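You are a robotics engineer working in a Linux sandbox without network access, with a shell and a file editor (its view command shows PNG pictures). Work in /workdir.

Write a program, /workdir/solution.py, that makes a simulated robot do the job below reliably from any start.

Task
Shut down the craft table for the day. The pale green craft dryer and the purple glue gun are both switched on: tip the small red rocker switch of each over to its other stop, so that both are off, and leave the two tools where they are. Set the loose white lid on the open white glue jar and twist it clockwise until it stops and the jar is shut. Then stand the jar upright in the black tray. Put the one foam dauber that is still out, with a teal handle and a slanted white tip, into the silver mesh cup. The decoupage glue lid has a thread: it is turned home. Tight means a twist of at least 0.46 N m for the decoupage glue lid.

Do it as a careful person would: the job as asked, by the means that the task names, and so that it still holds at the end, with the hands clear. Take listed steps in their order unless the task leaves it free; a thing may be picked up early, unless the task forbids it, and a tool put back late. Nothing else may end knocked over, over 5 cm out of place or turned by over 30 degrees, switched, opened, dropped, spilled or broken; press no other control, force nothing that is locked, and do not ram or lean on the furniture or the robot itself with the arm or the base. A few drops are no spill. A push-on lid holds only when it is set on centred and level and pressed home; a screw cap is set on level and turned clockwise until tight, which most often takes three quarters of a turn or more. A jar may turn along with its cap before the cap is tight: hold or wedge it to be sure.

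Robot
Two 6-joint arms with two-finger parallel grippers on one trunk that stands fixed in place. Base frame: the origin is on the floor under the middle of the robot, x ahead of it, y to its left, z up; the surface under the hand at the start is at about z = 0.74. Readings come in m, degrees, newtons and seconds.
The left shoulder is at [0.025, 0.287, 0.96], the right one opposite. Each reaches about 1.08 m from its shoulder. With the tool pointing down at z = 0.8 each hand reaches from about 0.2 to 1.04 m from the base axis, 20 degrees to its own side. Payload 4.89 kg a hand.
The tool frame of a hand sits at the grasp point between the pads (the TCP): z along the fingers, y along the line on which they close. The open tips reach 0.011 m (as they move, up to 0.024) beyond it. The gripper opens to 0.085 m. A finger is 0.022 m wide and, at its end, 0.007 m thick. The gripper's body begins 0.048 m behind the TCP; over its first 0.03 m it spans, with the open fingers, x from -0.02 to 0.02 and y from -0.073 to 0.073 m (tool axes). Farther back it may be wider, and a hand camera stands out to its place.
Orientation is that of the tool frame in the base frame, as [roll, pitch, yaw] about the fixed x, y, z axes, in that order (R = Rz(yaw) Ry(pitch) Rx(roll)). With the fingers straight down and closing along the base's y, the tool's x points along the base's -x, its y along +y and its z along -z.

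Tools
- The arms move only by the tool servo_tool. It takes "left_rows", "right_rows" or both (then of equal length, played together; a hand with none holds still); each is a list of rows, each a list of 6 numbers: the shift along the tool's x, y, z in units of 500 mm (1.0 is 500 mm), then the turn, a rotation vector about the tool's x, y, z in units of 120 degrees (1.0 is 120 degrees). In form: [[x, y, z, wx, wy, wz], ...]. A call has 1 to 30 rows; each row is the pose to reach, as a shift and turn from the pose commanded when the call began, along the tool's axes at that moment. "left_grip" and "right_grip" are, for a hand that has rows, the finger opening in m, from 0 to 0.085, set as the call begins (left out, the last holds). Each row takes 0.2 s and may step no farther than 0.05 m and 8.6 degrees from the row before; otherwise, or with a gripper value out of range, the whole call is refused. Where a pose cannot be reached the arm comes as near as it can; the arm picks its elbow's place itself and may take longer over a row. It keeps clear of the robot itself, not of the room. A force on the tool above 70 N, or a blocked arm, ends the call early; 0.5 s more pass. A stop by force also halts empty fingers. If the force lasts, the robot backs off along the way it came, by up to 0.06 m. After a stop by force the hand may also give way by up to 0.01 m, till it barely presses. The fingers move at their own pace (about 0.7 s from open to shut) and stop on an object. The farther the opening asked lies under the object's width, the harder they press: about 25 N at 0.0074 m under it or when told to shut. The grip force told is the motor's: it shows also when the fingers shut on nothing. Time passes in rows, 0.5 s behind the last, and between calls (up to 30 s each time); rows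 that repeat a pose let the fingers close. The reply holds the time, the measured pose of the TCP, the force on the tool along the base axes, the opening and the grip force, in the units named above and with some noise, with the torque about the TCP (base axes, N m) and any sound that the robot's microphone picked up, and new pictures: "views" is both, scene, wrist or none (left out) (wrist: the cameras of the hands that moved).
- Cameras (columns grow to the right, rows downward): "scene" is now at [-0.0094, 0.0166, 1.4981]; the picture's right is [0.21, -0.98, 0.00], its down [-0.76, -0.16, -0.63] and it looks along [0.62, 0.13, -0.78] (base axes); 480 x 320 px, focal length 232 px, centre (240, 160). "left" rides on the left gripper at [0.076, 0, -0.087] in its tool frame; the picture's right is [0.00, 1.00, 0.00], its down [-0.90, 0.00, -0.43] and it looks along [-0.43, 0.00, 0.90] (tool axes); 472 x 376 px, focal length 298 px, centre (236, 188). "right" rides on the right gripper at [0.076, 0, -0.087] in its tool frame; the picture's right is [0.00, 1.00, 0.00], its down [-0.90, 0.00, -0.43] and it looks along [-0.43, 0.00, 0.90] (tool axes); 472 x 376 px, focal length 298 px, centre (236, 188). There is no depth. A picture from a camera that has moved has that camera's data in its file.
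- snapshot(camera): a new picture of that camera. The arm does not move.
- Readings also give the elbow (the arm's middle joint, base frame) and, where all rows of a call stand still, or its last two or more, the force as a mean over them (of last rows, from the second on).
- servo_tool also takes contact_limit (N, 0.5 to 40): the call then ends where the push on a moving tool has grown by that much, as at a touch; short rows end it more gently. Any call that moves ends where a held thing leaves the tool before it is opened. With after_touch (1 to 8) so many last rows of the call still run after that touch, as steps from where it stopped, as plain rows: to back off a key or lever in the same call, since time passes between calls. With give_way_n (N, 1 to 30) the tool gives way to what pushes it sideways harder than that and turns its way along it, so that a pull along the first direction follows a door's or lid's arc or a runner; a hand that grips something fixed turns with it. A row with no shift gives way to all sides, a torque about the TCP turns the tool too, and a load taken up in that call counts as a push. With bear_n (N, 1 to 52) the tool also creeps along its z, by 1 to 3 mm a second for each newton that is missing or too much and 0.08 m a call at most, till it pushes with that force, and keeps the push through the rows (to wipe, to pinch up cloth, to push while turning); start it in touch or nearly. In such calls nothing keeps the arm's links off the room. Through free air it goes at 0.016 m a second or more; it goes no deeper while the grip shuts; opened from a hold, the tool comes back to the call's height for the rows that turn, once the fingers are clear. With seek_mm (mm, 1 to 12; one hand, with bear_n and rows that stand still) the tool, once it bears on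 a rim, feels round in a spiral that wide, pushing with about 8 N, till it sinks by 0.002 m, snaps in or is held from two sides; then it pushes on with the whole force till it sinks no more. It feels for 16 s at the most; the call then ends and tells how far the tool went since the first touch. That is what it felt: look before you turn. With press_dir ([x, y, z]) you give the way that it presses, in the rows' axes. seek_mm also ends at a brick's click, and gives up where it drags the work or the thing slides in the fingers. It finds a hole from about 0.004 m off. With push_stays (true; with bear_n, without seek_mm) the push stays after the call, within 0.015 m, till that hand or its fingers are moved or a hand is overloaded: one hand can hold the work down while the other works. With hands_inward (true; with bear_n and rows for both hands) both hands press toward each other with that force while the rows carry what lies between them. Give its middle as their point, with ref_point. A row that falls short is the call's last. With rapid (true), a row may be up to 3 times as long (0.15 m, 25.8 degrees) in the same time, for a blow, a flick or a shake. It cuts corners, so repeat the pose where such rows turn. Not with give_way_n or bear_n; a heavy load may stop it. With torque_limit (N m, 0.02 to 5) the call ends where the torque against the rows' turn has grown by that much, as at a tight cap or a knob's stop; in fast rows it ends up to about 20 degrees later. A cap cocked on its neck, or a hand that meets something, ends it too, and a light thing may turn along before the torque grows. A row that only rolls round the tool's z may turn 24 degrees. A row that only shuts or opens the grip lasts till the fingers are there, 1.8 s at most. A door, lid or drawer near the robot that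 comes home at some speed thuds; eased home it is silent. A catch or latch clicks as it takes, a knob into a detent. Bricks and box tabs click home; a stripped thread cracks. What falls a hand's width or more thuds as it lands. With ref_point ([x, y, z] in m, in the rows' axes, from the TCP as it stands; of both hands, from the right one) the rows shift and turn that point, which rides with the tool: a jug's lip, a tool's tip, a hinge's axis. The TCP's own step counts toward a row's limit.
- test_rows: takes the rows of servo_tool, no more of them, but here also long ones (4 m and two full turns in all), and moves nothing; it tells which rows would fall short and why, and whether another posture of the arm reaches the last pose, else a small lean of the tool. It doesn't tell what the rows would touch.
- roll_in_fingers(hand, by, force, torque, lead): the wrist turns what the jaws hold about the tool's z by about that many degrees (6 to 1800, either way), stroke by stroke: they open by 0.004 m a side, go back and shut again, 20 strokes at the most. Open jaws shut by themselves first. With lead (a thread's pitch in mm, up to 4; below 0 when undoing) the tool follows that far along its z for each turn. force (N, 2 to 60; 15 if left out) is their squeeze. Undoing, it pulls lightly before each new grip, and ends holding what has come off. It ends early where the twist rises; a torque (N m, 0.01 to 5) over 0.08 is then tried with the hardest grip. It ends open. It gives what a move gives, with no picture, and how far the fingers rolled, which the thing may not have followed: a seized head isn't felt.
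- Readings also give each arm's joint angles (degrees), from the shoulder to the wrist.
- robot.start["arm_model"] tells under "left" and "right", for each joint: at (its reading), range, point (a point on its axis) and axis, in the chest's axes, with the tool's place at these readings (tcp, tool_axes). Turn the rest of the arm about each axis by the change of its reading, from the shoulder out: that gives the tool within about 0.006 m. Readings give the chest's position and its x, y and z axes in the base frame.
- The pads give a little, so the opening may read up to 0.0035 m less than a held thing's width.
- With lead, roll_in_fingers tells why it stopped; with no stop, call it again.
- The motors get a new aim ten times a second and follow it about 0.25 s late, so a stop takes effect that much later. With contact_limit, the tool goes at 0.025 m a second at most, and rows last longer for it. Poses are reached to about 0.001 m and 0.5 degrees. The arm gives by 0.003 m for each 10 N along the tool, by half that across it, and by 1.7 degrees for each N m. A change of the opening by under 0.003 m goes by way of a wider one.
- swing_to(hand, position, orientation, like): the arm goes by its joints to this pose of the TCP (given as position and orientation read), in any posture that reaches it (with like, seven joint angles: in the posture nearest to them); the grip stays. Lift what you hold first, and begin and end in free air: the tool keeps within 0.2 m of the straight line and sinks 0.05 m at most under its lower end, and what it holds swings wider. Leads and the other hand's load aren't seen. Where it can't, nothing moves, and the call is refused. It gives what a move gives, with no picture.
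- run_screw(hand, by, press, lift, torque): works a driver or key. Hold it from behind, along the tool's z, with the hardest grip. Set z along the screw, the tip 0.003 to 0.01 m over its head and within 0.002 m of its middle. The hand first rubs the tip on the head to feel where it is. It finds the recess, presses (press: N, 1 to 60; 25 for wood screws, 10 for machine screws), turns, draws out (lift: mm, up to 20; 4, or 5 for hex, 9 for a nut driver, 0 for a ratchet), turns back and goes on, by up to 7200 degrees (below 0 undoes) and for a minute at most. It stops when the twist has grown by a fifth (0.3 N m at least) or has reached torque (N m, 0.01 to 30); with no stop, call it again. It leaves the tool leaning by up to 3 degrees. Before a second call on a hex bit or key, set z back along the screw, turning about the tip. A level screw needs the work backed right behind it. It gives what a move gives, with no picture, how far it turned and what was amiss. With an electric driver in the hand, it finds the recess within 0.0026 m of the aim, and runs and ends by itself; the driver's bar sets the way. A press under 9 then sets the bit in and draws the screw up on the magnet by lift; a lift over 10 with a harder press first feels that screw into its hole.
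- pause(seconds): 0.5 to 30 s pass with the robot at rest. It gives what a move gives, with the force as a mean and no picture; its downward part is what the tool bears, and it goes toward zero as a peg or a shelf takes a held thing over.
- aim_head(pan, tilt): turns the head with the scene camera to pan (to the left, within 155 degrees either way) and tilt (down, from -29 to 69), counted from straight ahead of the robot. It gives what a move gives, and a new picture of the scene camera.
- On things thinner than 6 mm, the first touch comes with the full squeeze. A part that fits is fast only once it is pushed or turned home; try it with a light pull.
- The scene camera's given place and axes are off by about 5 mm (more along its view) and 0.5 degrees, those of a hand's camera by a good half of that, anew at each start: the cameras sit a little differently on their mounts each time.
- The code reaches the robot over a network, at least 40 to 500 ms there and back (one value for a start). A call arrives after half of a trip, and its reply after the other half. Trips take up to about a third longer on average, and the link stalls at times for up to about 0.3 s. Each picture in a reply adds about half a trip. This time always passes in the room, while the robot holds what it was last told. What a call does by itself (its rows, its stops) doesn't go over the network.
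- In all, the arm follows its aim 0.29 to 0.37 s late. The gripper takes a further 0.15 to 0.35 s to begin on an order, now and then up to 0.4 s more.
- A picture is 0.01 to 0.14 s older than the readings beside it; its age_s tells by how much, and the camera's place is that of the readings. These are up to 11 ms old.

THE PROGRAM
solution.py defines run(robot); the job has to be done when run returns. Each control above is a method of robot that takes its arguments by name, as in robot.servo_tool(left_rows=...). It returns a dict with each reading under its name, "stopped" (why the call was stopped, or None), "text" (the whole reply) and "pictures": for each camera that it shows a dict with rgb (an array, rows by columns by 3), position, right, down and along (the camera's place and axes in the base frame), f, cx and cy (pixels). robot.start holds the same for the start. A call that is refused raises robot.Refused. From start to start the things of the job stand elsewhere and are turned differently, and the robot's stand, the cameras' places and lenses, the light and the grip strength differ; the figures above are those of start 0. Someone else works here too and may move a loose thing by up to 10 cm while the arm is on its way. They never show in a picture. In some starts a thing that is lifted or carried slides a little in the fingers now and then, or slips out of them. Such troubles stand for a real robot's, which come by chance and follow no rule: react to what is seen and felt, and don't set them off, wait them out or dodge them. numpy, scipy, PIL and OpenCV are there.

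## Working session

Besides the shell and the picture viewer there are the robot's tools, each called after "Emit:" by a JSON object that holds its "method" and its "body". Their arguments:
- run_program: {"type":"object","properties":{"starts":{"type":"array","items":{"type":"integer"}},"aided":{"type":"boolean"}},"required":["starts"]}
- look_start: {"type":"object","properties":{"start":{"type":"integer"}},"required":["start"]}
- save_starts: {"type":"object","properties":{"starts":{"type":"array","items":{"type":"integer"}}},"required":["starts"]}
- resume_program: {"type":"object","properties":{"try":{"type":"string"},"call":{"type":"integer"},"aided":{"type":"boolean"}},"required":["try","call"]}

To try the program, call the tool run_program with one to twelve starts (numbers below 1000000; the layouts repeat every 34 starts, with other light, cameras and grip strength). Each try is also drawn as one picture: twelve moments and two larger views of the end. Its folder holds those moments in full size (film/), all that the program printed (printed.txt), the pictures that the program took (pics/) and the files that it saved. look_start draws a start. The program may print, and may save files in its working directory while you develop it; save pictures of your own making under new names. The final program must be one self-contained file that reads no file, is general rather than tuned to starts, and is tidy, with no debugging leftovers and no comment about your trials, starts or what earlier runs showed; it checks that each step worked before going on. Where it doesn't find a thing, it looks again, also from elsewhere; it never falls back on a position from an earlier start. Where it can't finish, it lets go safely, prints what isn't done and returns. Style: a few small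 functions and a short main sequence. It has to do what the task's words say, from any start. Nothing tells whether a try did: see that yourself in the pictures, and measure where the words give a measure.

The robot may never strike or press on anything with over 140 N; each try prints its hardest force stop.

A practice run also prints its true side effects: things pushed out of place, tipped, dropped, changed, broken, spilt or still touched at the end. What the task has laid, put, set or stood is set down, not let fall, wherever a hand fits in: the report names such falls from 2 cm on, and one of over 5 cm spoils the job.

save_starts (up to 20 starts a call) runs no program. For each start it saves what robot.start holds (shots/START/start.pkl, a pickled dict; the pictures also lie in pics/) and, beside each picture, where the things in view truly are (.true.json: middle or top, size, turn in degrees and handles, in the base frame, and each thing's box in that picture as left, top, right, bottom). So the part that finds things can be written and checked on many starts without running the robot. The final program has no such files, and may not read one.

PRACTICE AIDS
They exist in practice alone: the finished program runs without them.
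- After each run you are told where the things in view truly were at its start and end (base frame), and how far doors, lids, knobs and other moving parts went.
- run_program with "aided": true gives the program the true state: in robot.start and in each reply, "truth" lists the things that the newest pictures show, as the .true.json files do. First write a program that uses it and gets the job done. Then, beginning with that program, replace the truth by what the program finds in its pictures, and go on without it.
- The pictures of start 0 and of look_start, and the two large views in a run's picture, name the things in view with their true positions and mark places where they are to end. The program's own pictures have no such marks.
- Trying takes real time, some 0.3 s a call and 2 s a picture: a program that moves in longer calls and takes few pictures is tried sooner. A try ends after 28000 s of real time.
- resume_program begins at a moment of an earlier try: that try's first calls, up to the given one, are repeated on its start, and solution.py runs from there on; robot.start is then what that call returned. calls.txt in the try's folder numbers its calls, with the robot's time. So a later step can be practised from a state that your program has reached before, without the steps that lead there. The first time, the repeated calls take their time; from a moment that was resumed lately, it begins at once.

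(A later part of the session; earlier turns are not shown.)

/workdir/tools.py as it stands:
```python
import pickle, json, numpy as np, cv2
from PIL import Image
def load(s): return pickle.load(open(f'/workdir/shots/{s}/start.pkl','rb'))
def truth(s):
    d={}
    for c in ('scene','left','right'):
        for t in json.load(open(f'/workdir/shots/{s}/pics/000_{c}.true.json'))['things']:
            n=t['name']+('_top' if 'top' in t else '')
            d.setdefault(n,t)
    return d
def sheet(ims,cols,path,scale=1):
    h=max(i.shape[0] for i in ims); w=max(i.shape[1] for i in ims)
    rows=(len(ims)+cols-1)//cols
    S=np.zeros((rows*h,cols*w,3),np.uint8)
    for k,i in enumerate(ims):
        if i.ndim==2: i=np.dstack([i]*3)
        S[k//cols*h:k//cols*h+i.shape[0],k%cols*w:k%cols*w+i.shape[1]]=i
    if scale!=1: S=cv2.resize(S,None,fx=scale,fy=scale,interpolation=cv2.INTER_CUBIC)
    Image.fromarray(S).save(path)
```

View /workdir/v/a.png

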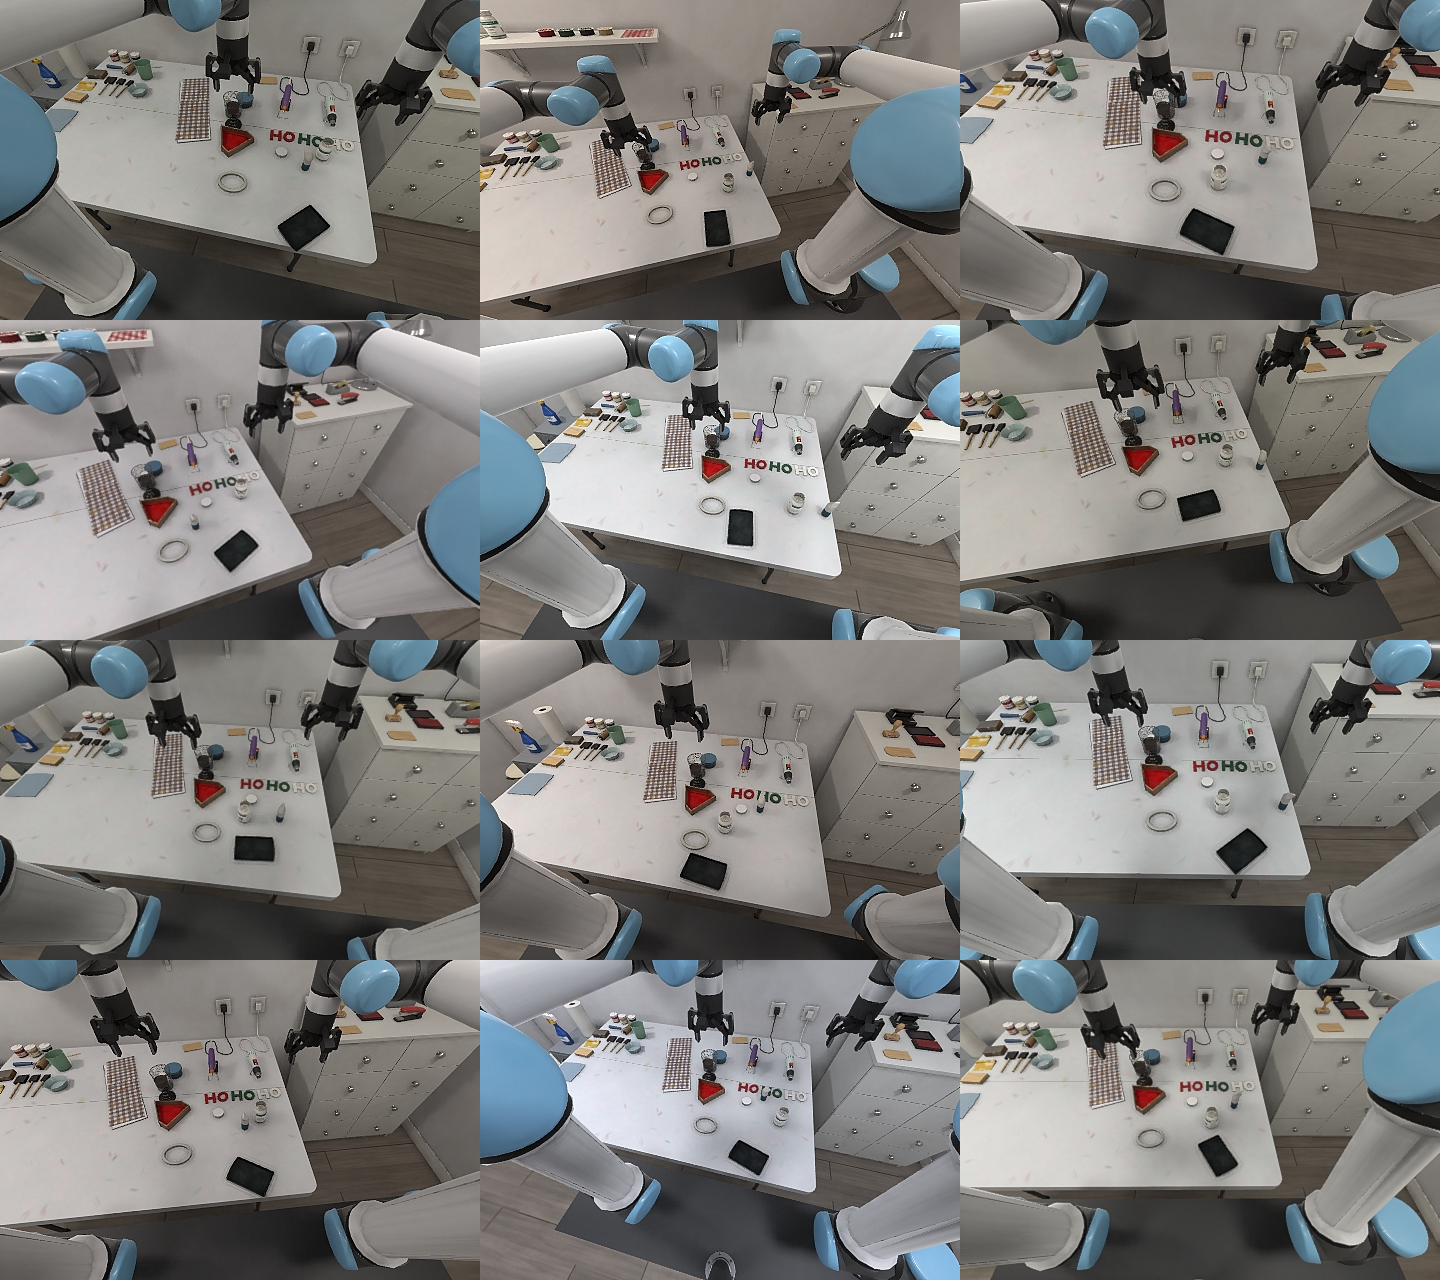

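View /workdir/v/c.png

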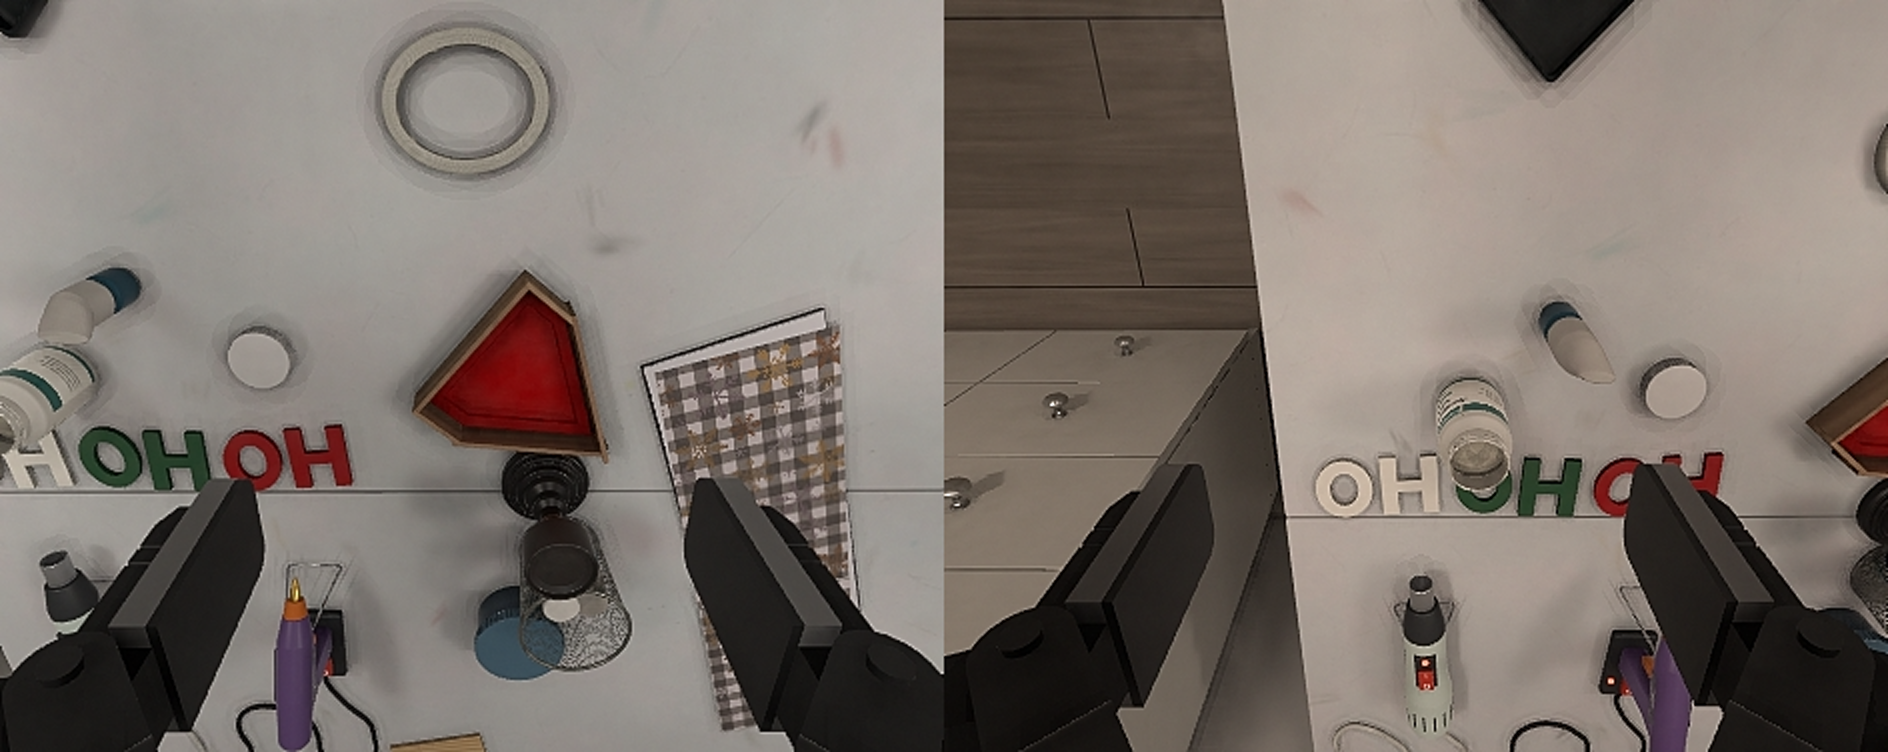

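```bash
cd /workdir; python3 -c "
from tools import *
for s in range(24):
    t=truth(s)
    o=np.array(t['craft dryer switch']['centre'][:2])-[0.946,-0.226] if 'craft dryer switch' in t else np.zeros(2)
    r=lambda n:(np.round(np.array(t[n]['centre'][:2])-o,3).tolist(),t[n].get('yaw'),t[n].get('tilt')) if n in t else None
    print(s,np.round(o,2),'jar',r('decoupage glue jar'),'daub',r('chisel foam dauber'),'tray',r('black drip tray'),'lid',r('decoupage glue lid'), np.round(load(s)['chest position'],2))
names=set()
for s in range(24): names|=set(truth(s))
print(names)
"
```

```text
0 [0. 0.] jar ([0.677, -0.19], -31.0, 0) daub ([0.599, -0.122], -133.0, 0) tray ([0.343, -0.126], -135.0, 0) lid ([0.66, -0.02], -90.0, 0) [ 0.   -0.    0.96]
1 [0. 0.] jar ([0.548, -0.188], -48.0, 0) daub ([0.617, -0.324], 103.0, 0) tray None lid ([0.66, -0.02], -90.0, 0) [0.   0.   0.96]
2 [-0.05  0.05] jar ([0.522, -0.037], 82.0, 0) daub ([0.653, -0.196], 27.0, 0) tray None lid ([0.66, -0.02], -90.0, 0) [ 0.   -0.    0.96]
3 [-0.05 -0.05] jar ([0.657, -0.19], -98.0, 0) daub ([0.546, 0.049], -16.0, 0) tray None lid ([0.66, -0.02], -90.0, 0) [-0.   -0.    0.96]
4 [0. 0.] jar ([0.519, -0.197], 22.0, 0) daub ([0.519, -0.328], 87.0, 0) tray ([0.389, 0.014], 96.0, 0) lid ([0.66, -0.02], -90.0, 0) [ 0.   -0.    0.96]
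5 [-0.05 -0.05] jar ([0.604, -0.181], -63.0, 0) daub ([0.552, -0.32], 168.0, 0) tray ([0.411, -0.031], 7.0, 0) lid ([0.66, -0.02], -90.0, 0) [0.   0.   0.96]
6 [-0.05  0.05] jar ([0.557, 0.002], 134.0, 0) daub ([0.564, -0.147], 156.0, 0) tray None lid ([0.66, -0.02], -90.0, 0) [-0.    0.    0.96]
7 [-0.05  0.05] jar ([0.545, 0.037], -29.0, 0) daub ([0.671, -0.103], -172.0, 0) tray None lid None [-0.   -0.    0.96]
8 [0. 0.] jar ([0.529, -0.075], 83.0, 0) daub ([0.538, -0.311], 53.0, 0) tray None lid None [ 0.   -0.    0.96]
9 [-0.05  0.05] jar ([0.613, -0.2], 18.0, 0) daub ([0.571, -0.13], -44.0, 0) tray ([0.351, -0.124], 149.0, 0) lid None [-0.   -0.    0.96]
10 [-0.05  0.05] jar ([0.572, -0.194], -10.0, 0) daub ([0.7, -0.103], 48.0, 0) tray None lid ([0.66, -0.02], -90.0, 0) [ 0.   -0.    0.96]
11 [-0.05  0.05] jar ([0.539, -0.104], 105.0, 0) daub ([0.635, -0.212], 81.0, 0) tray None lid None [0.   0.   0.96]
12 [-0.05  0.  ] jar ([0.548, -0.062], -70.0, 0) daub ([0.59, -0.308], 112.0, 0) tray None lid ([0.66, -0.02], -90.0, 0) [-0.   -0.    0.96]
13 [0. 0.] jar ([0.659, -0.182], -117.0, 0) daub ([0.518, -0.226], -53.0, 0) tray None lid ([0.66, -0.02], -90.0, 0) [0.   0.   0.96]
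14 [-0.05 -0.05] jar ([0.585, -0.04], 25.0, 0) daub ([0.547, -0.328], -60.0, 0) tray None lid ([0.66, -0.02], -90.0, 0) [ 0.   -0.    0.96]
15 [0. 0.] jar ([0.55, -0.073], -175.0, 0) daub ([0.567, 0.021], -60.0, 0) tray None lid None [-0.    0.    0.96]
16 [0. 0.] jar ([0.616, -0.229], -60.0, 0) daub ([0.529, -0.287], 40.0, 0) tray None lid ([0.66, -0.07], -90.0, 0) [ 0.   -0.    0.96]
17 [-0.05  0.05] jar ([0.555, -0.069], -98.0, 0) daub ([0.564, -0.27], -26.0, 0) tray None lid None [0.   0.   0.96]
18 [-0.05  0.  ] jar ([0.52, 0.042], 169.0, 0) daub ([0.587, -0.15], -39.0, 0) tray None lid None [ 0.   -0.    0.96]
19 [-0.05  0.15] jar ([0.678, -0.188], 0.0, 0) daub ([0.653, -0.281], -135.0, 0) tray ([0.514, -0.157], 18.0, 0) lid ([0.66, -0.02], -90.0, 0) [ 0.   -0.    0.96]
20 [-0.05  0.05] jar ([0.585, -0.043], 15.0, 0) daub ([0.541, -0.182], -148.0, 0) tray None lid ([0.66, -0.02], -90.0, 0) [-0.    0.    0.96]
21 [-0.05  0.  ] jar ([0.574, -0.011], 60.0, 0) daub ([0.599, -0.321], 148.0, 0) tray None lid None [0.   0.   0.96]
22 [-0.05  0.  ] jar ([0.547, -0.13], 66.0, 0) daub ([0.621, -0.078], -2.0, 0) tray None lid ([0.66, -0.02], -90.0, 0) [0.   0.   0.96]
23 [-0.05  0.05] jar ([0.529, -0.253], -145.0, 0) daub ([0.682, -0.306], -115.0, 0) tray None lid ([0.66, -0.02], -90.0, 0) [ 0.   -0.    0.96]
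{'mesh pen cup', 'plywood gift tag', 'round foam dauber head', 'black drip tray_top', 'craft dryer', 'black drip tray', 'green o letter', 'chisel foam dauber head', 'decoupage glue jar', 'chisel foam dauber', 'short foam dauber', 'paste tub lid', 'green h letter', 'craft dryer switch', 'house-shaped wooden box', 'white h letter', 'glue gun switch', 'decoupage glue lid', 'masking tape roll', 'red o letter', 'red h letter', 'white o letter', 'long gingham paper', 'red house plaque', 'short foam dauber head', 'round foam dauber', 'black candle holder'}
```

View /workdir/v/b.png

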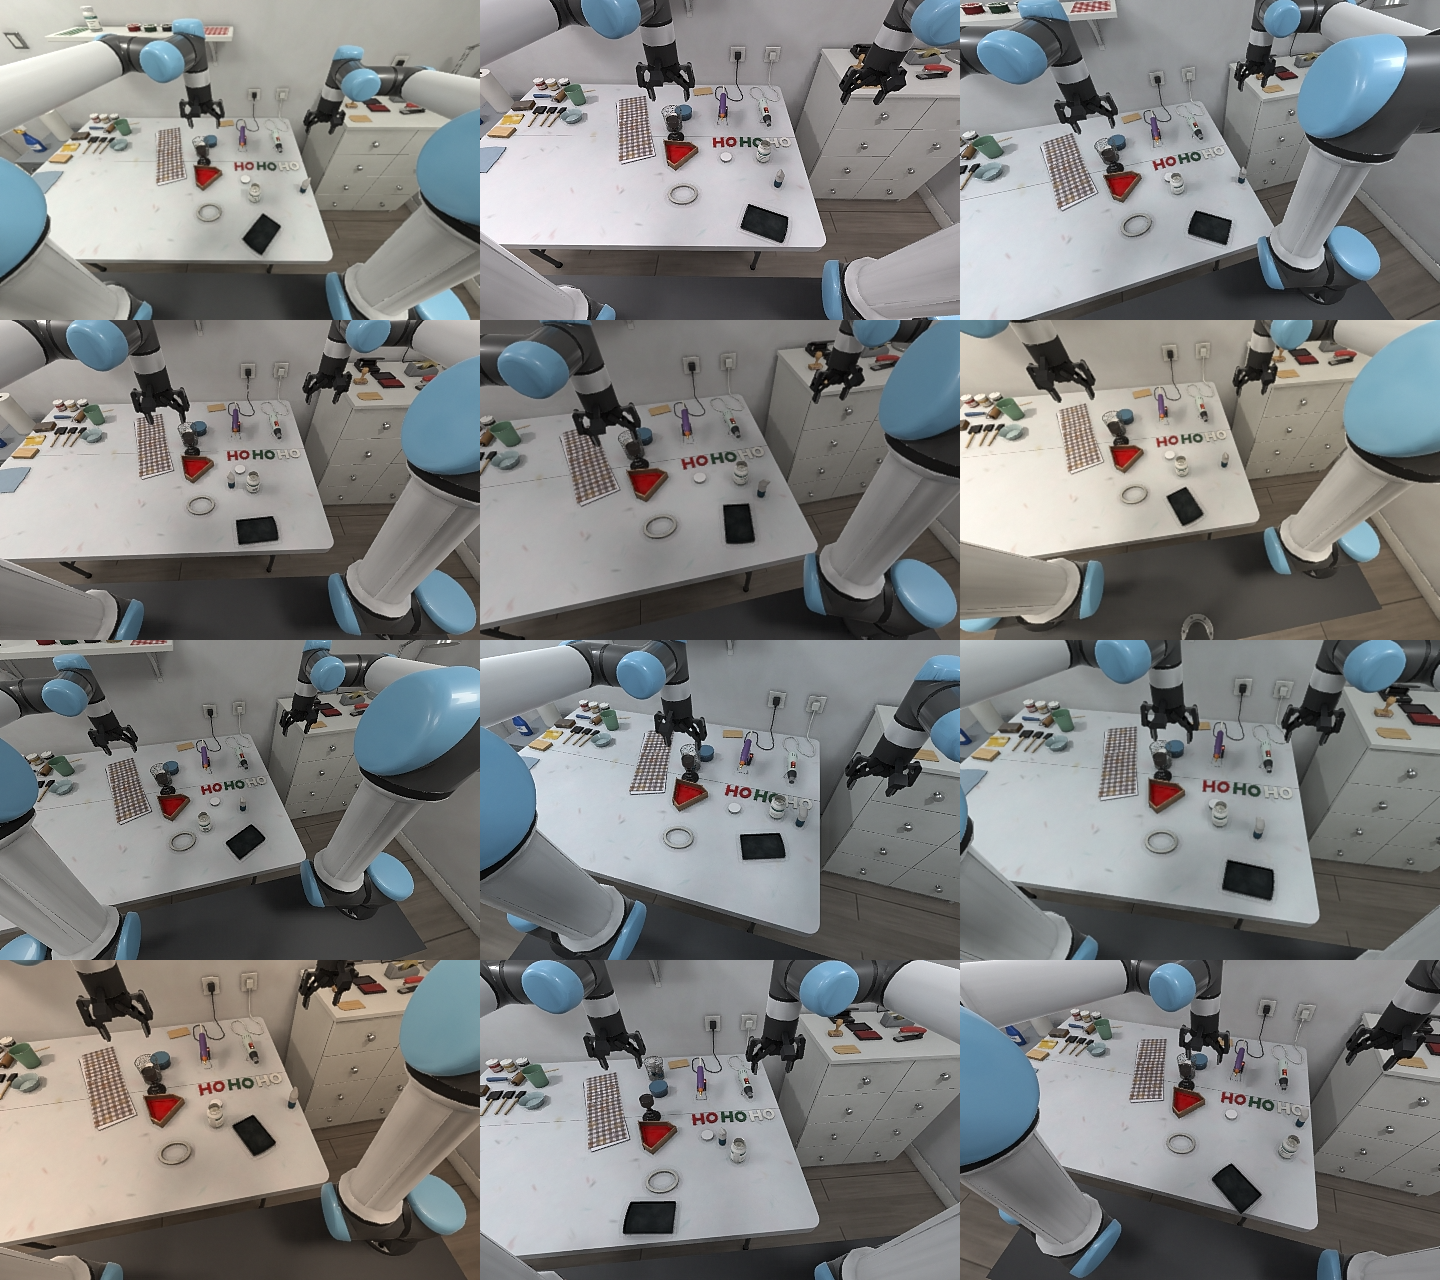

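```bash
cd /workdir; python3 -c "
from tools import *
seen=set()
for s in range(24):
    t=truth(s)
    o=np.array(t['craft dryer switch']['centre'][:2])-[0.946,-0.226]
    print(s,'cup',np.round(np.array(t['mesh pen cup']['centre'][:2])-o,3) if 'mesh pen cup' in t else None, 'gun',np.round(np.array(t['glue gun switch']['centre'][:2])-o,3) if 'glue gun switch' in t else None, [ (k,load(s)['pictures'][k]['f']) for k in ('scene','left','right')], np.round(load(s)['left_position'],2),np.round(load(s)['right_position'],2),np.round(load(s)['left_orientation']),np.round(load(s)['right_orientation']), np.round(load(s)['right_joint angles']))
for s in range(24):
    t=truth(s)
    o=np.array(t['craft dryer switch']['centre'][:2])-[0.946,-0.226]
    for n in t:
        if n not in seen and n in ('craft dryer','short foam dauber','round foam dauber','short foam dauber head','paste tub lid','plywood gift tag'):
            seen.add(n); print(s,o,t[n])
"
cat > solution.py <<'E'
import numpy as np, pickle
from scipy.spatial.transform import Rotation as Rot

def pose(r,h): return np.array(r[h+'_position']), Rot.from_euler('xyz',r[h+'_orientation'],degrees=True)
def down(yaw=0,lean=0):
    # lean>0: fingers point forward
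    return Rot.from_euler('z',yaw,degrees=True)*Rot.from_euler('y',-lean,degrees=True)*Rot.from_euler('xyz',[180,0,180],degrees=True)
class B:
    def __init__(s,robot): s.robot=robot; s.r=robot.start; s.log=[]
    def go(s,h,p,R,**kw):
        p0,R0=pose(s.r,h)
        d=R0.inv().apply(np.array(p)-p0); w=(R0.inv()*R).as_rotvec(degrees=True)
        n=int(max(np.linalg.norm(d)/0.04,np.linalg.norm(w)/8))+1
        rows=[list(d*k/n/0.5)+list(w*k/n/120) for k in range(1,n+1)]
        s.r=s.robot.servo_tool(**{h+'_rows':rows},**kw)
        print(h,np.round(p,3),s.r[h+'_position'],s.r[h+'_orientation'],s.r[h+'_joint angles'],s.r['stopped'])
        s.log.append(s.r)
        return s.r
def run(robot):
    b=B(robot)
    b.go('right',[0.85,-0.226,0.98],down(0,20),views='wrist')
    b.go('right',[0.92,-0.226,0.87],down(0,20),views='wrist')
    b.go('right',[0.93,-0.226,0.86],down(0,0),views='wrist')
    b.go('right',[0.90,-0.226,0.95],down(0,20))
    b.go('right',[0.93,-0.04,0.95],down(0,25),views='wrist')
    b.go('right',[0.99,-0.07,0.88],Rot.from_euler('x',25,degrees=True)*down(0,25),views='wrist')
    b.go('right',[0.99,-0.08,0.85],down(70,35),views='wrist')
    b.go('right',[0.9,-0.1,1.0],down(0,20))
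    b.go('right',[0.62,-0.15,1.0],down(0,20),views='wrist')
    b.go('right',[0.66,-0.19,0.90],down(0,20),views='wrist')
    b.go('right',[0.66,-0.02,0.90],down(0,20),views='wrist')
    b.go('right',[0.50,-0.17,0.90],down(0,20))
    b.go('right',[0.50,-0.15,0.82],down(0,60),views='wrist')
    b.go('right',[0.50,-0.25,1.0],down(0,0))
    b.go('left',[0.86,0.24,1.0],down(0,20),views='wrist')
    b.go('left',[0.87,0.24,0.92],down(0,20),views='wrist')
    b.go('left',[0.93,0.1,0.95],down(0,20))
    b.go('left',[0.98,0.07,0.88],down(-70,35),views='wrist')
    print(b.r['text'])
    print({k:v for k,v in b.r.items() if k not in('text','pictures')})
E
```

```text
0 cup [0.868 0.239] gun [ 1.019 -0.005] [('scene', 232.3), ('left', 298.0), ('right', 298.0)] [0.54 0.15 1.11] [ 0.51 -0.23  1.11] [ 180.    0. -180.] [180.   0. 180.] [ 6. -3.  0. 98. 95. 90.  6.]
1 cup [0.868 0.239] gun [ 1.019 -0.005] [('scene', 185.2), ('left', 298.0), ('right', 298.0)] [0.53 0.17 1.07] [ 0.57 -0.35  1.11] [-180.    0.  180.] [180.   0. 180.] [-7.  1.  0. 95. 95. 90. -7.]
2 cup [0.868 0.239] gun [ 1.019 -0.005] [('scene', 243.2), ('left', 298.0), ('right', 298.0)] [0.52 0.2  1.06] [ 0.55 -0.27  1.1 ] [180.   0. 180.] [180.   0. 180.] [ 2.  0.  0. 96. 96. 90.  2.]
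3 cup [0.868 0.239] gun [ 1.019 -0.005] [('scene', 204.8), ('left', 298.0), ('right', 298.0)] [0.55 0.12 1.12] [ 0.49 -0.28  1.16] [-180.    0. -180.] [-180.    0.  180.] [ 1. -8.  0. 95. 87. 90.  1.]
4 cup [0.868 0.239] gun [ 1.019 -0.005] [('scene', 203.8), ('left', 298.0), ('right', 298.0)] [0.53 0.17 1.1 ] [ 0.48 -0.29  1.1 ] [180.   0. 180.] [-180.    0.  180.] [ -0. -10.   0. 105.  95.  90.  -0.]
5 cup [0.868 0.239] gun None [('scene', 214.0), ('left', 298.0), ('right', 298.0)] [0.47 0.06 1.14] [ 0.58 -0.36  1.1 ] [-180.    0.  180.] [-180.    0.  180.] [-9.  2.  0. 94. 96. 90. -9.]
6 cup [0.868 0.239] gun [ 1.019 -0.005] [('scene', 213.0), ('left', 298.0), ('right', 298.0)] [0.5  0.26 1.12] [ 0.54 -0.17  1.15] [180.   0. 180.] [-180.    0. -180.] [14.  4.  0. 85. 89. 90. 14.]
7 cup [0.868 0.239] gun [ 1.019 -0.005] [('scene', 209.6), ('left', 298.0), ('right', 298.0)] [0.52 0.22 1.16] [ 0.39 -0.6   1.11] [180.   0. 180.] [-180.    0. -180.] [-49. -19.   0. 111.  92.  90. -49.]
8 cup [0.868 0.239] gun [ 1.019 -0.005] [('scene', 238.2), ('left', 298.0), ('right', 298.0)] [0.58 0.23 1.09] [ 0.59 -0.37  1.07] [-180.    0.  180.] [-180.    0.  180.] [ -9.   4.   0.  97. 101.  90.  -9.]
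9 cup [0.868 0.239] gun [ 1.019 -0.005] [('scene', 214.3), ('left', 298.0), ('right', 298.0)] [0.52 0.22 1.15] [ 0.5  -0.26  1.1 ] [-180.    0. -180.] [-180.    0. -180.] [  4.  -6.   0. 102.  96.  90.   4.]
10 cup [0.868 0.239] gun None [('scene', 182.0), ('left', 298.0), ('right', 298.0)] [0.53 0.18 1.13] [ 0.63 -0.26  1.11] [-180.    0.  180.] [-180.    0. -180.] [ 3. 12.  0. 82. 94. 90.  3.]
11 cup [0.868 0.239] gun [ 1.019 -0.005] [('scene', 206.2), ('left', 298.0), ('right', 298.0)] [0.51 0.24 1.09] [ 0.66 -0.25  1.07] [180.   0. 180.] [-180.    0. -180.] [ 3. 17.  0. 81. 98. 90.  3.]
12 cup [0.868 0.239] gun None [('scene', 181.7), ('left', 298.0), ('right', 298.0)] [0.54 0.13 1.14] [ 0.61 -0.31  1.06] [-180.    0. -180.] [ 180.    0. -180.] [ -3.   7.   0.  94. 101.  90.  -3.]
13 cup [0.868 0.239] gun None [('scene', 225.9), ('left', 298.0), ('right', 298.0)] [0.54 0.15 1.14] [ 0.54 -0.39  1.13] [-180.    0. -180.] [-180.    0. -180.] [-12.  -4.   0.  96.  92.  90. -12.]
14 cup [0.868 0.239] gun [ 1.019 -0.005] [('scene', 209.8), ('left', 298.0), ('right', 298.0)] [0.55 0.12 1.13] [ 0.64 -0.43  1.13] [180.   0. 180.] [180.   0. 180.] [-14.  10.   0.  82.  91.  90. -14.]
15 cup [0.868 0.239] gun [ 1.019 -0.005] [('scene', 212.9), ('left', 298.0), ('right', 298.0)] [0.52 0.2  1.13] [ 0.66 -0.31  1.1 ] [-180.    0. -180.] [ 180.    0. -180.] [-2. 14.  0. 81. 95. 90. -2.]Traceback (most recent call last):
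  File "<string>", line 6, in <module>
    o=np.array(t['craft dryer switch']['centre'][:2])-[0.946,-0.226]
               ~^^^^^^^^^^^^^^^^^^^^^^
KeyError: 'craft dryer switch'
```

Emit:
{"method": "run_program", "body": {"starts": [0], "aided": true}}

```text
start 0: the program ran to its end; ended at 39 s after 18 calls; force stops 0; side effects: none; picture: runs/003_start0/film.png
truly, at the start (base frame, m): craft dryer switch middle [0.946, -0.226, 0.801], turned to 10.0 degrees (shut -10.0, open 10.0); glue gun switch middle [1.019, -0.005, 0.753], turned to 10.0 degrees (shut -10.0, open 10.0); decoupage glue jar middle [0.677, -0.19, 0.788], turned -31.0 degrees; black drip tray top [0.344, -0.127, 0.743], turned -135.0 degrees; chisel foam dauber middle [0.599, -0.122, 0.76], turned -133.0 degrees; mesh pen cup middle [0.868, 0.239, 0.792], turned -90.0 degrees; chisel foam dauber head middle [0.602, -0.12, 0.803]; masking tape roll middle [0.47, 0.15, 0.746], turned -90.0 degrees; house-shaped wooden box middle [0.693, 0.211, 0.758], turned -130.0 degrees; red house plaque middle [0.689, 0.207, 0.749], turned -130.0 degrees; black drip tray middle [0.343, -0.126, 0.748], turned -135.0 degrees; black candle holder middle [0.788, 0.22, 0.799], turned -90.0 degrees; decoupage glue lid middle [0.66, -0.02, 0.747], turned -90.0 degrees; white h letter middle [0.76, -0.241, 0.743], turned -87.0 degrees; green o letter middle [0.76, -0.173, 0.743], turned -84.0 degrees; round foam dauber head middle [0.852, 0.228, 0.804]
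truly, at the end (base frame, m): craft dryer switch middle [0.946, -0.226, 0.801], turned to 10.0 degrees (shut -10.0, open 10.0); glue gun switch middle [1.019, -0.005, 0.753], turned to 10.0 degrees (shut -10.0, open 10.0); decoupage glue jar middle [0.677, -0.19, 0.788], turned -31.0 degrees; black drip tray top [0.344, -0.127, 0.743], turned -135.0 degrees; chisel foam dauber middle [0.599, -0.122, 0.76], turned -133.0 degrees; mesh pen cup middle [0.868, 0.239, 0.792], turned -90.0 degrees; glue stick in the gun middle [1.005, -0.008, 0.858], slid to 0.0 (shut 0.0, open 0.048); hot glue gun middle [0.944, -0.005, 0.803], turned 178.0 degrees; glue gun trigger middle [0.939, -0.005, 0.802], turned to -0.0 degrees (shut 0.0, open 16.0); paste tub lid middle [0.957, 0.2, 0.779], turned 60.0 degrees; blue paste tub middle [0.957, 0.2, 0.761], turned 60.0 degrees; chisel foam dauber head middle [0.602, -0.12, 0.803]; plywood sign blank middle [1.195, 0.115, 0.742], turned -78.0 degrees; black candle holder middle [0.788, 0.22, 0.799], turned -90.0 degrees; red h letter middle [0.76, 0.015, 0.743], turned -86.0 degrees; hot glue gun cord middle [1.184, -0.047, 0.757]
truly, parts that move: craft dryer switch turns from -10 (shut) to 10 (open) degrees: 10 at the start, 10 to 10 on the way, 10 at the end; glue gun switch turns from -10 (shut) to 10 (open) degrees: 10 at the start, 10 to 10 on the way, 10 at the end; glue stick in the gun slides from 0 (shut) to 48 (open) mm: 0 at the start, 0 to 0 on the way, 0 at the end; glue gun trigger turns from 0 (shut) to 16 (open) degrees: -0 at the start, -0 to -0 on the way, -0 at the end
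axis': [0.05, -1.0, -0.01], 'pivot': [0.946, -0.226, 0.799], 'now': 10.0, 'shut_open': [-10.0, 10.0]}, {'name': 'glue gun switch', 'centre': [1.019, -0.005, 0.753], 'handles': [[1.011, -0.005, 0.755]], 'moves': 'turns', 'axis': [-0.04, -1.0, 0.0], 'pivot': [1.019, -0.005, 0.751], 'now': 10.0, 'shut_open': [-10.0, 10.0]}, {'name': 'decoupage glue jar', 'centre': [0.677, -0.19, 0.788], 'size': [0.056, 0.056, 0.096], 'yaw': -31.0, 'tilt': 0, 'foot_top_z': [0.74, 0.836]}, {'name': 'black drip tray', 'top': [0.344, -0.127, 0.743], 'size': [0.083, 0.134], 'yaw': -135.0}, {'name': 'chisel foam dauber', 'centre': [0.599, -0.122, 0.76], 'size': [0.031, 0.031, 0.04], 'yaw': -133.0, 'tilt': 0, 'foot_top_z': [0.74, 0.78]}, {'name': 'mesh pen cup', 'centre': [0.868, 0.239, 0.792], 'size': [0.093, 0.091, 0.103], 'yaw': -90.0, 'tilt': 0, 'foot_top_z': [0.74, 0.843]}, {'name': 'glue stick in the gun', 'centre': [1.005, -0.008, 0.858], 'moves': 'slides', 'axis': [-0.94, 0.03, -0.34], 'now': 0.0, 'shut_open': [0.0, 0.048]}, {'name': 'hot glue gun', 'centre': [0.944, -0.005, 0.803], 'size': [0.193, 0.055, 0.126], 'yaw': 178.0, 'tilt': 0, 'foot_top_z': [0.74, 0.866]}, {'name': 'glue gun trigger', 'centre': [0.939, -0.005, 0.802], 'handles': [[0.939, -0.005, 0.787]], 'moves': 'turns', 'axis': [-0.04, -1.0, 0.0], 'pivot': [0.933, -0.005, 0.822], 'now': -0.0, 'shut_open': [0.0, 16.0]}, {'name': 'paste tub lid', 'centre': [0.957, 0.2, 0.779], 'size': [0.09, 0.088, 0.012], 'yaw': 60.0, 'tilt': 0, 'foot_top_z': [0.773, 0.785]}, {'name': 'blue paste tub', 'centre': [0.957, 0.2, 0.761], 'size': [0.084, 0.084, 0.042], 'yaw': 60.0, 'tilt': 0, 'foot_top_z': [0.74, 0.782]}, {'name': 'round foam dauber head', 'centre': [0.852, 0.228, 0.804], 'corners': [[0.863, 0.217, 0.783], [0.858, 0.242, 0.781], [0.838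, 0.234, 0.78], [0.846, 0.214, 0.804]], 'top_z': 0.833}, {'name': 'round foam dauber', 'centre': [0.852, 0.228, 0.759], 'size': [0.031, 0.031, 0.03], 'yaw': -90.0, 'tilt': 0, 'foot_top_z': [0.744, 0.774]}, {'name': 'chisel foam dauber head', 'centre': [0.602, -0.12, 0.803], 'corners': [[0.612, -0.13, 0.799], [0.611, -0.102, 0.829], [0.587, -0.112, 0.793], [0.592, -0.136, 0.804]], 'top_z': 0.838}, {'name': 'plywood sign blank', 'centre': [1.195, 0.115, 0.742], 'size': [0.11, 0.07, 0.005], 'yaw': -78.0, 'tilt': 0, 'foot_top_z': [0.74, 0.745]}, {'name': 'black candle holder', 'centre': [0.788, 0.22, 0.799], 'size': [0.08, 0.08, 0.119], 'yaw': -90.0, 'tilt': 0, 'foot_top_z': [0.74, 0.859]}]}
```

```bash
cd /workdir; ls runs/003_start0 runs/003_start0/pics; head -30 runs/003_start0/printed.txt | cut -c1-250; cat runs/003_start0/calls.txt | cut -c1-150 | head -5; python3 -c "
from tools import *
import glob
f=sorted(glob.glob('runs/003_start0/pics/*.png'))
f=[x for x in f if '000_' not in x]
print(f)
sheet([np.array(Image.open(x).convert('RGB')) for x in f],4,'v/a.png')
"
```

```text
runs/003_start0:
calls.txt
film
film.png
pics
printed.txt
solution.py

runs/003_start0/pics:
000_left.json
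000_left.png
000_right.json
000_right.png
000_scene.json
000_scene.png
001_right.json
001_right.png
002_right.json
002_right.png
003_right.json
003_right.png
006_right.json
006_right.png
007_right.json
007_right.png
008_right.json
008_right.png
011_right.json
011_right.png
013_right.json
013_right.png
014_right.json
014_right.png
017_right.json
017_right.png
020_left.json
020_left.png
021_left.json
021_left.png
024_left.json
024_left.png
right [ 0.85  -0.226  0.98 ] [0.8491, -0.2253, 0.9815] [179.8, 19.9, 179.8] [4.8, 36.8, 0.0, 71.8, 128.5, 91.5, 4.7] None
right [ 0.92  -0.226  0.87 ] [0.9209, -0.2268, 0.8688] [-179.8, 20.2, -179.6] [4.3, 52.5, 0.0, 61.2, 133.8, 91.5, 3.7] None
right [ 0.93  -0.226  0.86 ] [0.9301, -0.2264, 0.8595] [-179.9, 0.2, 179.9] [3.9, 66.4, 0.0, 27.7, 94.3, 90.1, 4.1] None
right [ 0.9   -0.226  0.95 ] [0.9005, -0.2284, 0.9483] [179.8, 19.8, 179.8] [4.3, 45.3, 0.0, 62.0, 127.1, 91.3, 4.2] None
right [ 0.93 -0.04  0.95] [0.9305, -0.038, 0.9524] [-179.6, 24.7, 179.9] [17.5, 59.9, 0.0, 36.0, 119.4, 97.6, 16.1] None
right [ 0.99 -0.07  0.88] [0.989, -0.0692, 0.8804] [152.6, 22.7, 169.1] [8.4, 66.6, 0.0, 38.3, 135.0, 71.3, 18.8] None
right [ 0.99 -0.08  0.85] [0.9902, -0.0806, 0.8499] [-179.9, 35.1, -109.9] [4.8, 75.6, 0.0, 21.1, 113.2, 58.5, -60.6] None
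right [ 0.9 -0.1  1. ] [0.9022, -0.0989, 0.9985] [179.7, 19.9, 179.6] [13.5, 50.7, 0.0, 44.7, 114.8, 94.4, 13.1] None
right [ 0.62 -0.15  1.  ] [0.6186, -0.151, 0.9994] [180.0, 20.2, 180.0] [15.3, 11.9, 0.0, 105.8, 137.3, 95.2, 14.4] None
right [ 0.66 -0.19  0.9 ] [0.6591, -0.1927, 0.9009] [-180.0, 19.9, 180.0] [10.0, 22.1, 0.0, 109.3, 151.0, 93.4, 9.4] None
right [ 0.66 -0.02  0.9 ] [0.6614, -0.0186, 0.8996] [-179.8, 19.9, -180.0] [26.0, 32.1, 0.0, 92.8, 142.8, 98.8, 24.6] None
right [ 0.5  -0.17  0.9 ] [0.4988, -0.1712, 0.9] [179.9, 20.2, -180.0] [16.9, 7.0, 0.0, 130.2, 156.6, 95.7, 15.9] None
right [ 0.5  -0.15  0.82] [0.4991, -0.1488, 0.8205] [-179.8, 59.8, -179.3] [27.3, 47.3, 0.0, 138.4, 242.6, 113.0, 14.1] None
right [ 0.5  -0.25  1.  ] [0.5014, -0.2496, 0.9994] [179.9, 0.1, 179.8] [4.6, -1.5, 0.0, 113.0, 111.6, 89.9, 4.8] None
left [0.86 0.24 1.  ] [0.8584, 0.2384, 0.9995] [180.0, 19.7, -180.0] [3.7, 36.9, 0.0, 68.7, 125.4, 91.2, 3.5] None
left [0.87 0.24 0.92] [0.8704, 0.2429, 0.9211] [179.9, 20.3, -180.0] [3.4, 42.1, 0.0, 72.3, 134.6, 91.2, 3.1] None
left [0.93 0.1  0.95] [0.9318, 0.1005, 0.9498] [-179.7, 20.1, -179.9] [12.9, 57.1, 0.0, 39.9, 116.6, 94.2, 12.3] None
left [0.98 0.07 0.88] [0.9803, 0.0679, 0.8798] [-179.8, 34.8, 110.2] [5.7, 72.5, 0.0, 23.1, 112.2, 59.0, -59.5] None
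time: 39.3
left_position: [0.9803, 0.0679, 0.8798]
left_orientation: [-179.8, 34.8, 110.2]
left_force: [-0.2, 0.4, 0.5]
left_ft_torque: [-0.02, -0.02, -0.02]
left_gripper_width: 0.0853
left_finger_force: 0.0
left_joint angles: [5.7, 72.5, 0.0, 23.1, 112.2, 59.0, -59.5]
left_elbow: [0.462, 0.3734, 1.0873]
right_position: [0.5013, -0.2497, 0.9989]
right_orientation: [179.9, 0.1, 179.8]
right_force: [0.0, 0.1, 0.9]
1 2.7 s servo_tool
2 4.4 s servo_tool
3 5.8 s servo_tool
4 7.3 s servo_tool
5 9.1 s servo_tool
['runs/003_start0/pics/001_right.png', 'runs/003_start0/pics/002_right.png', 'runs/003_start0/pics/003_right.png', 'runs/003_start0/pics/006_right.png', 'runs/003_start0/pics/007_right.png', 'runs/003_start0/pics/008_right.png', 'runs/003_start0/pics/011_right.png', 'runs/003_start0/pics/013_right.png', 'runs/003_start0/pics/014_right.png', 'runs/003_start0/pics/017_right.png', 'runs/003_start0/pics/020_left.png', 'runs/003_start0/pics/021_left.png', 'runs/003_start0/pics/024_left.png']
```

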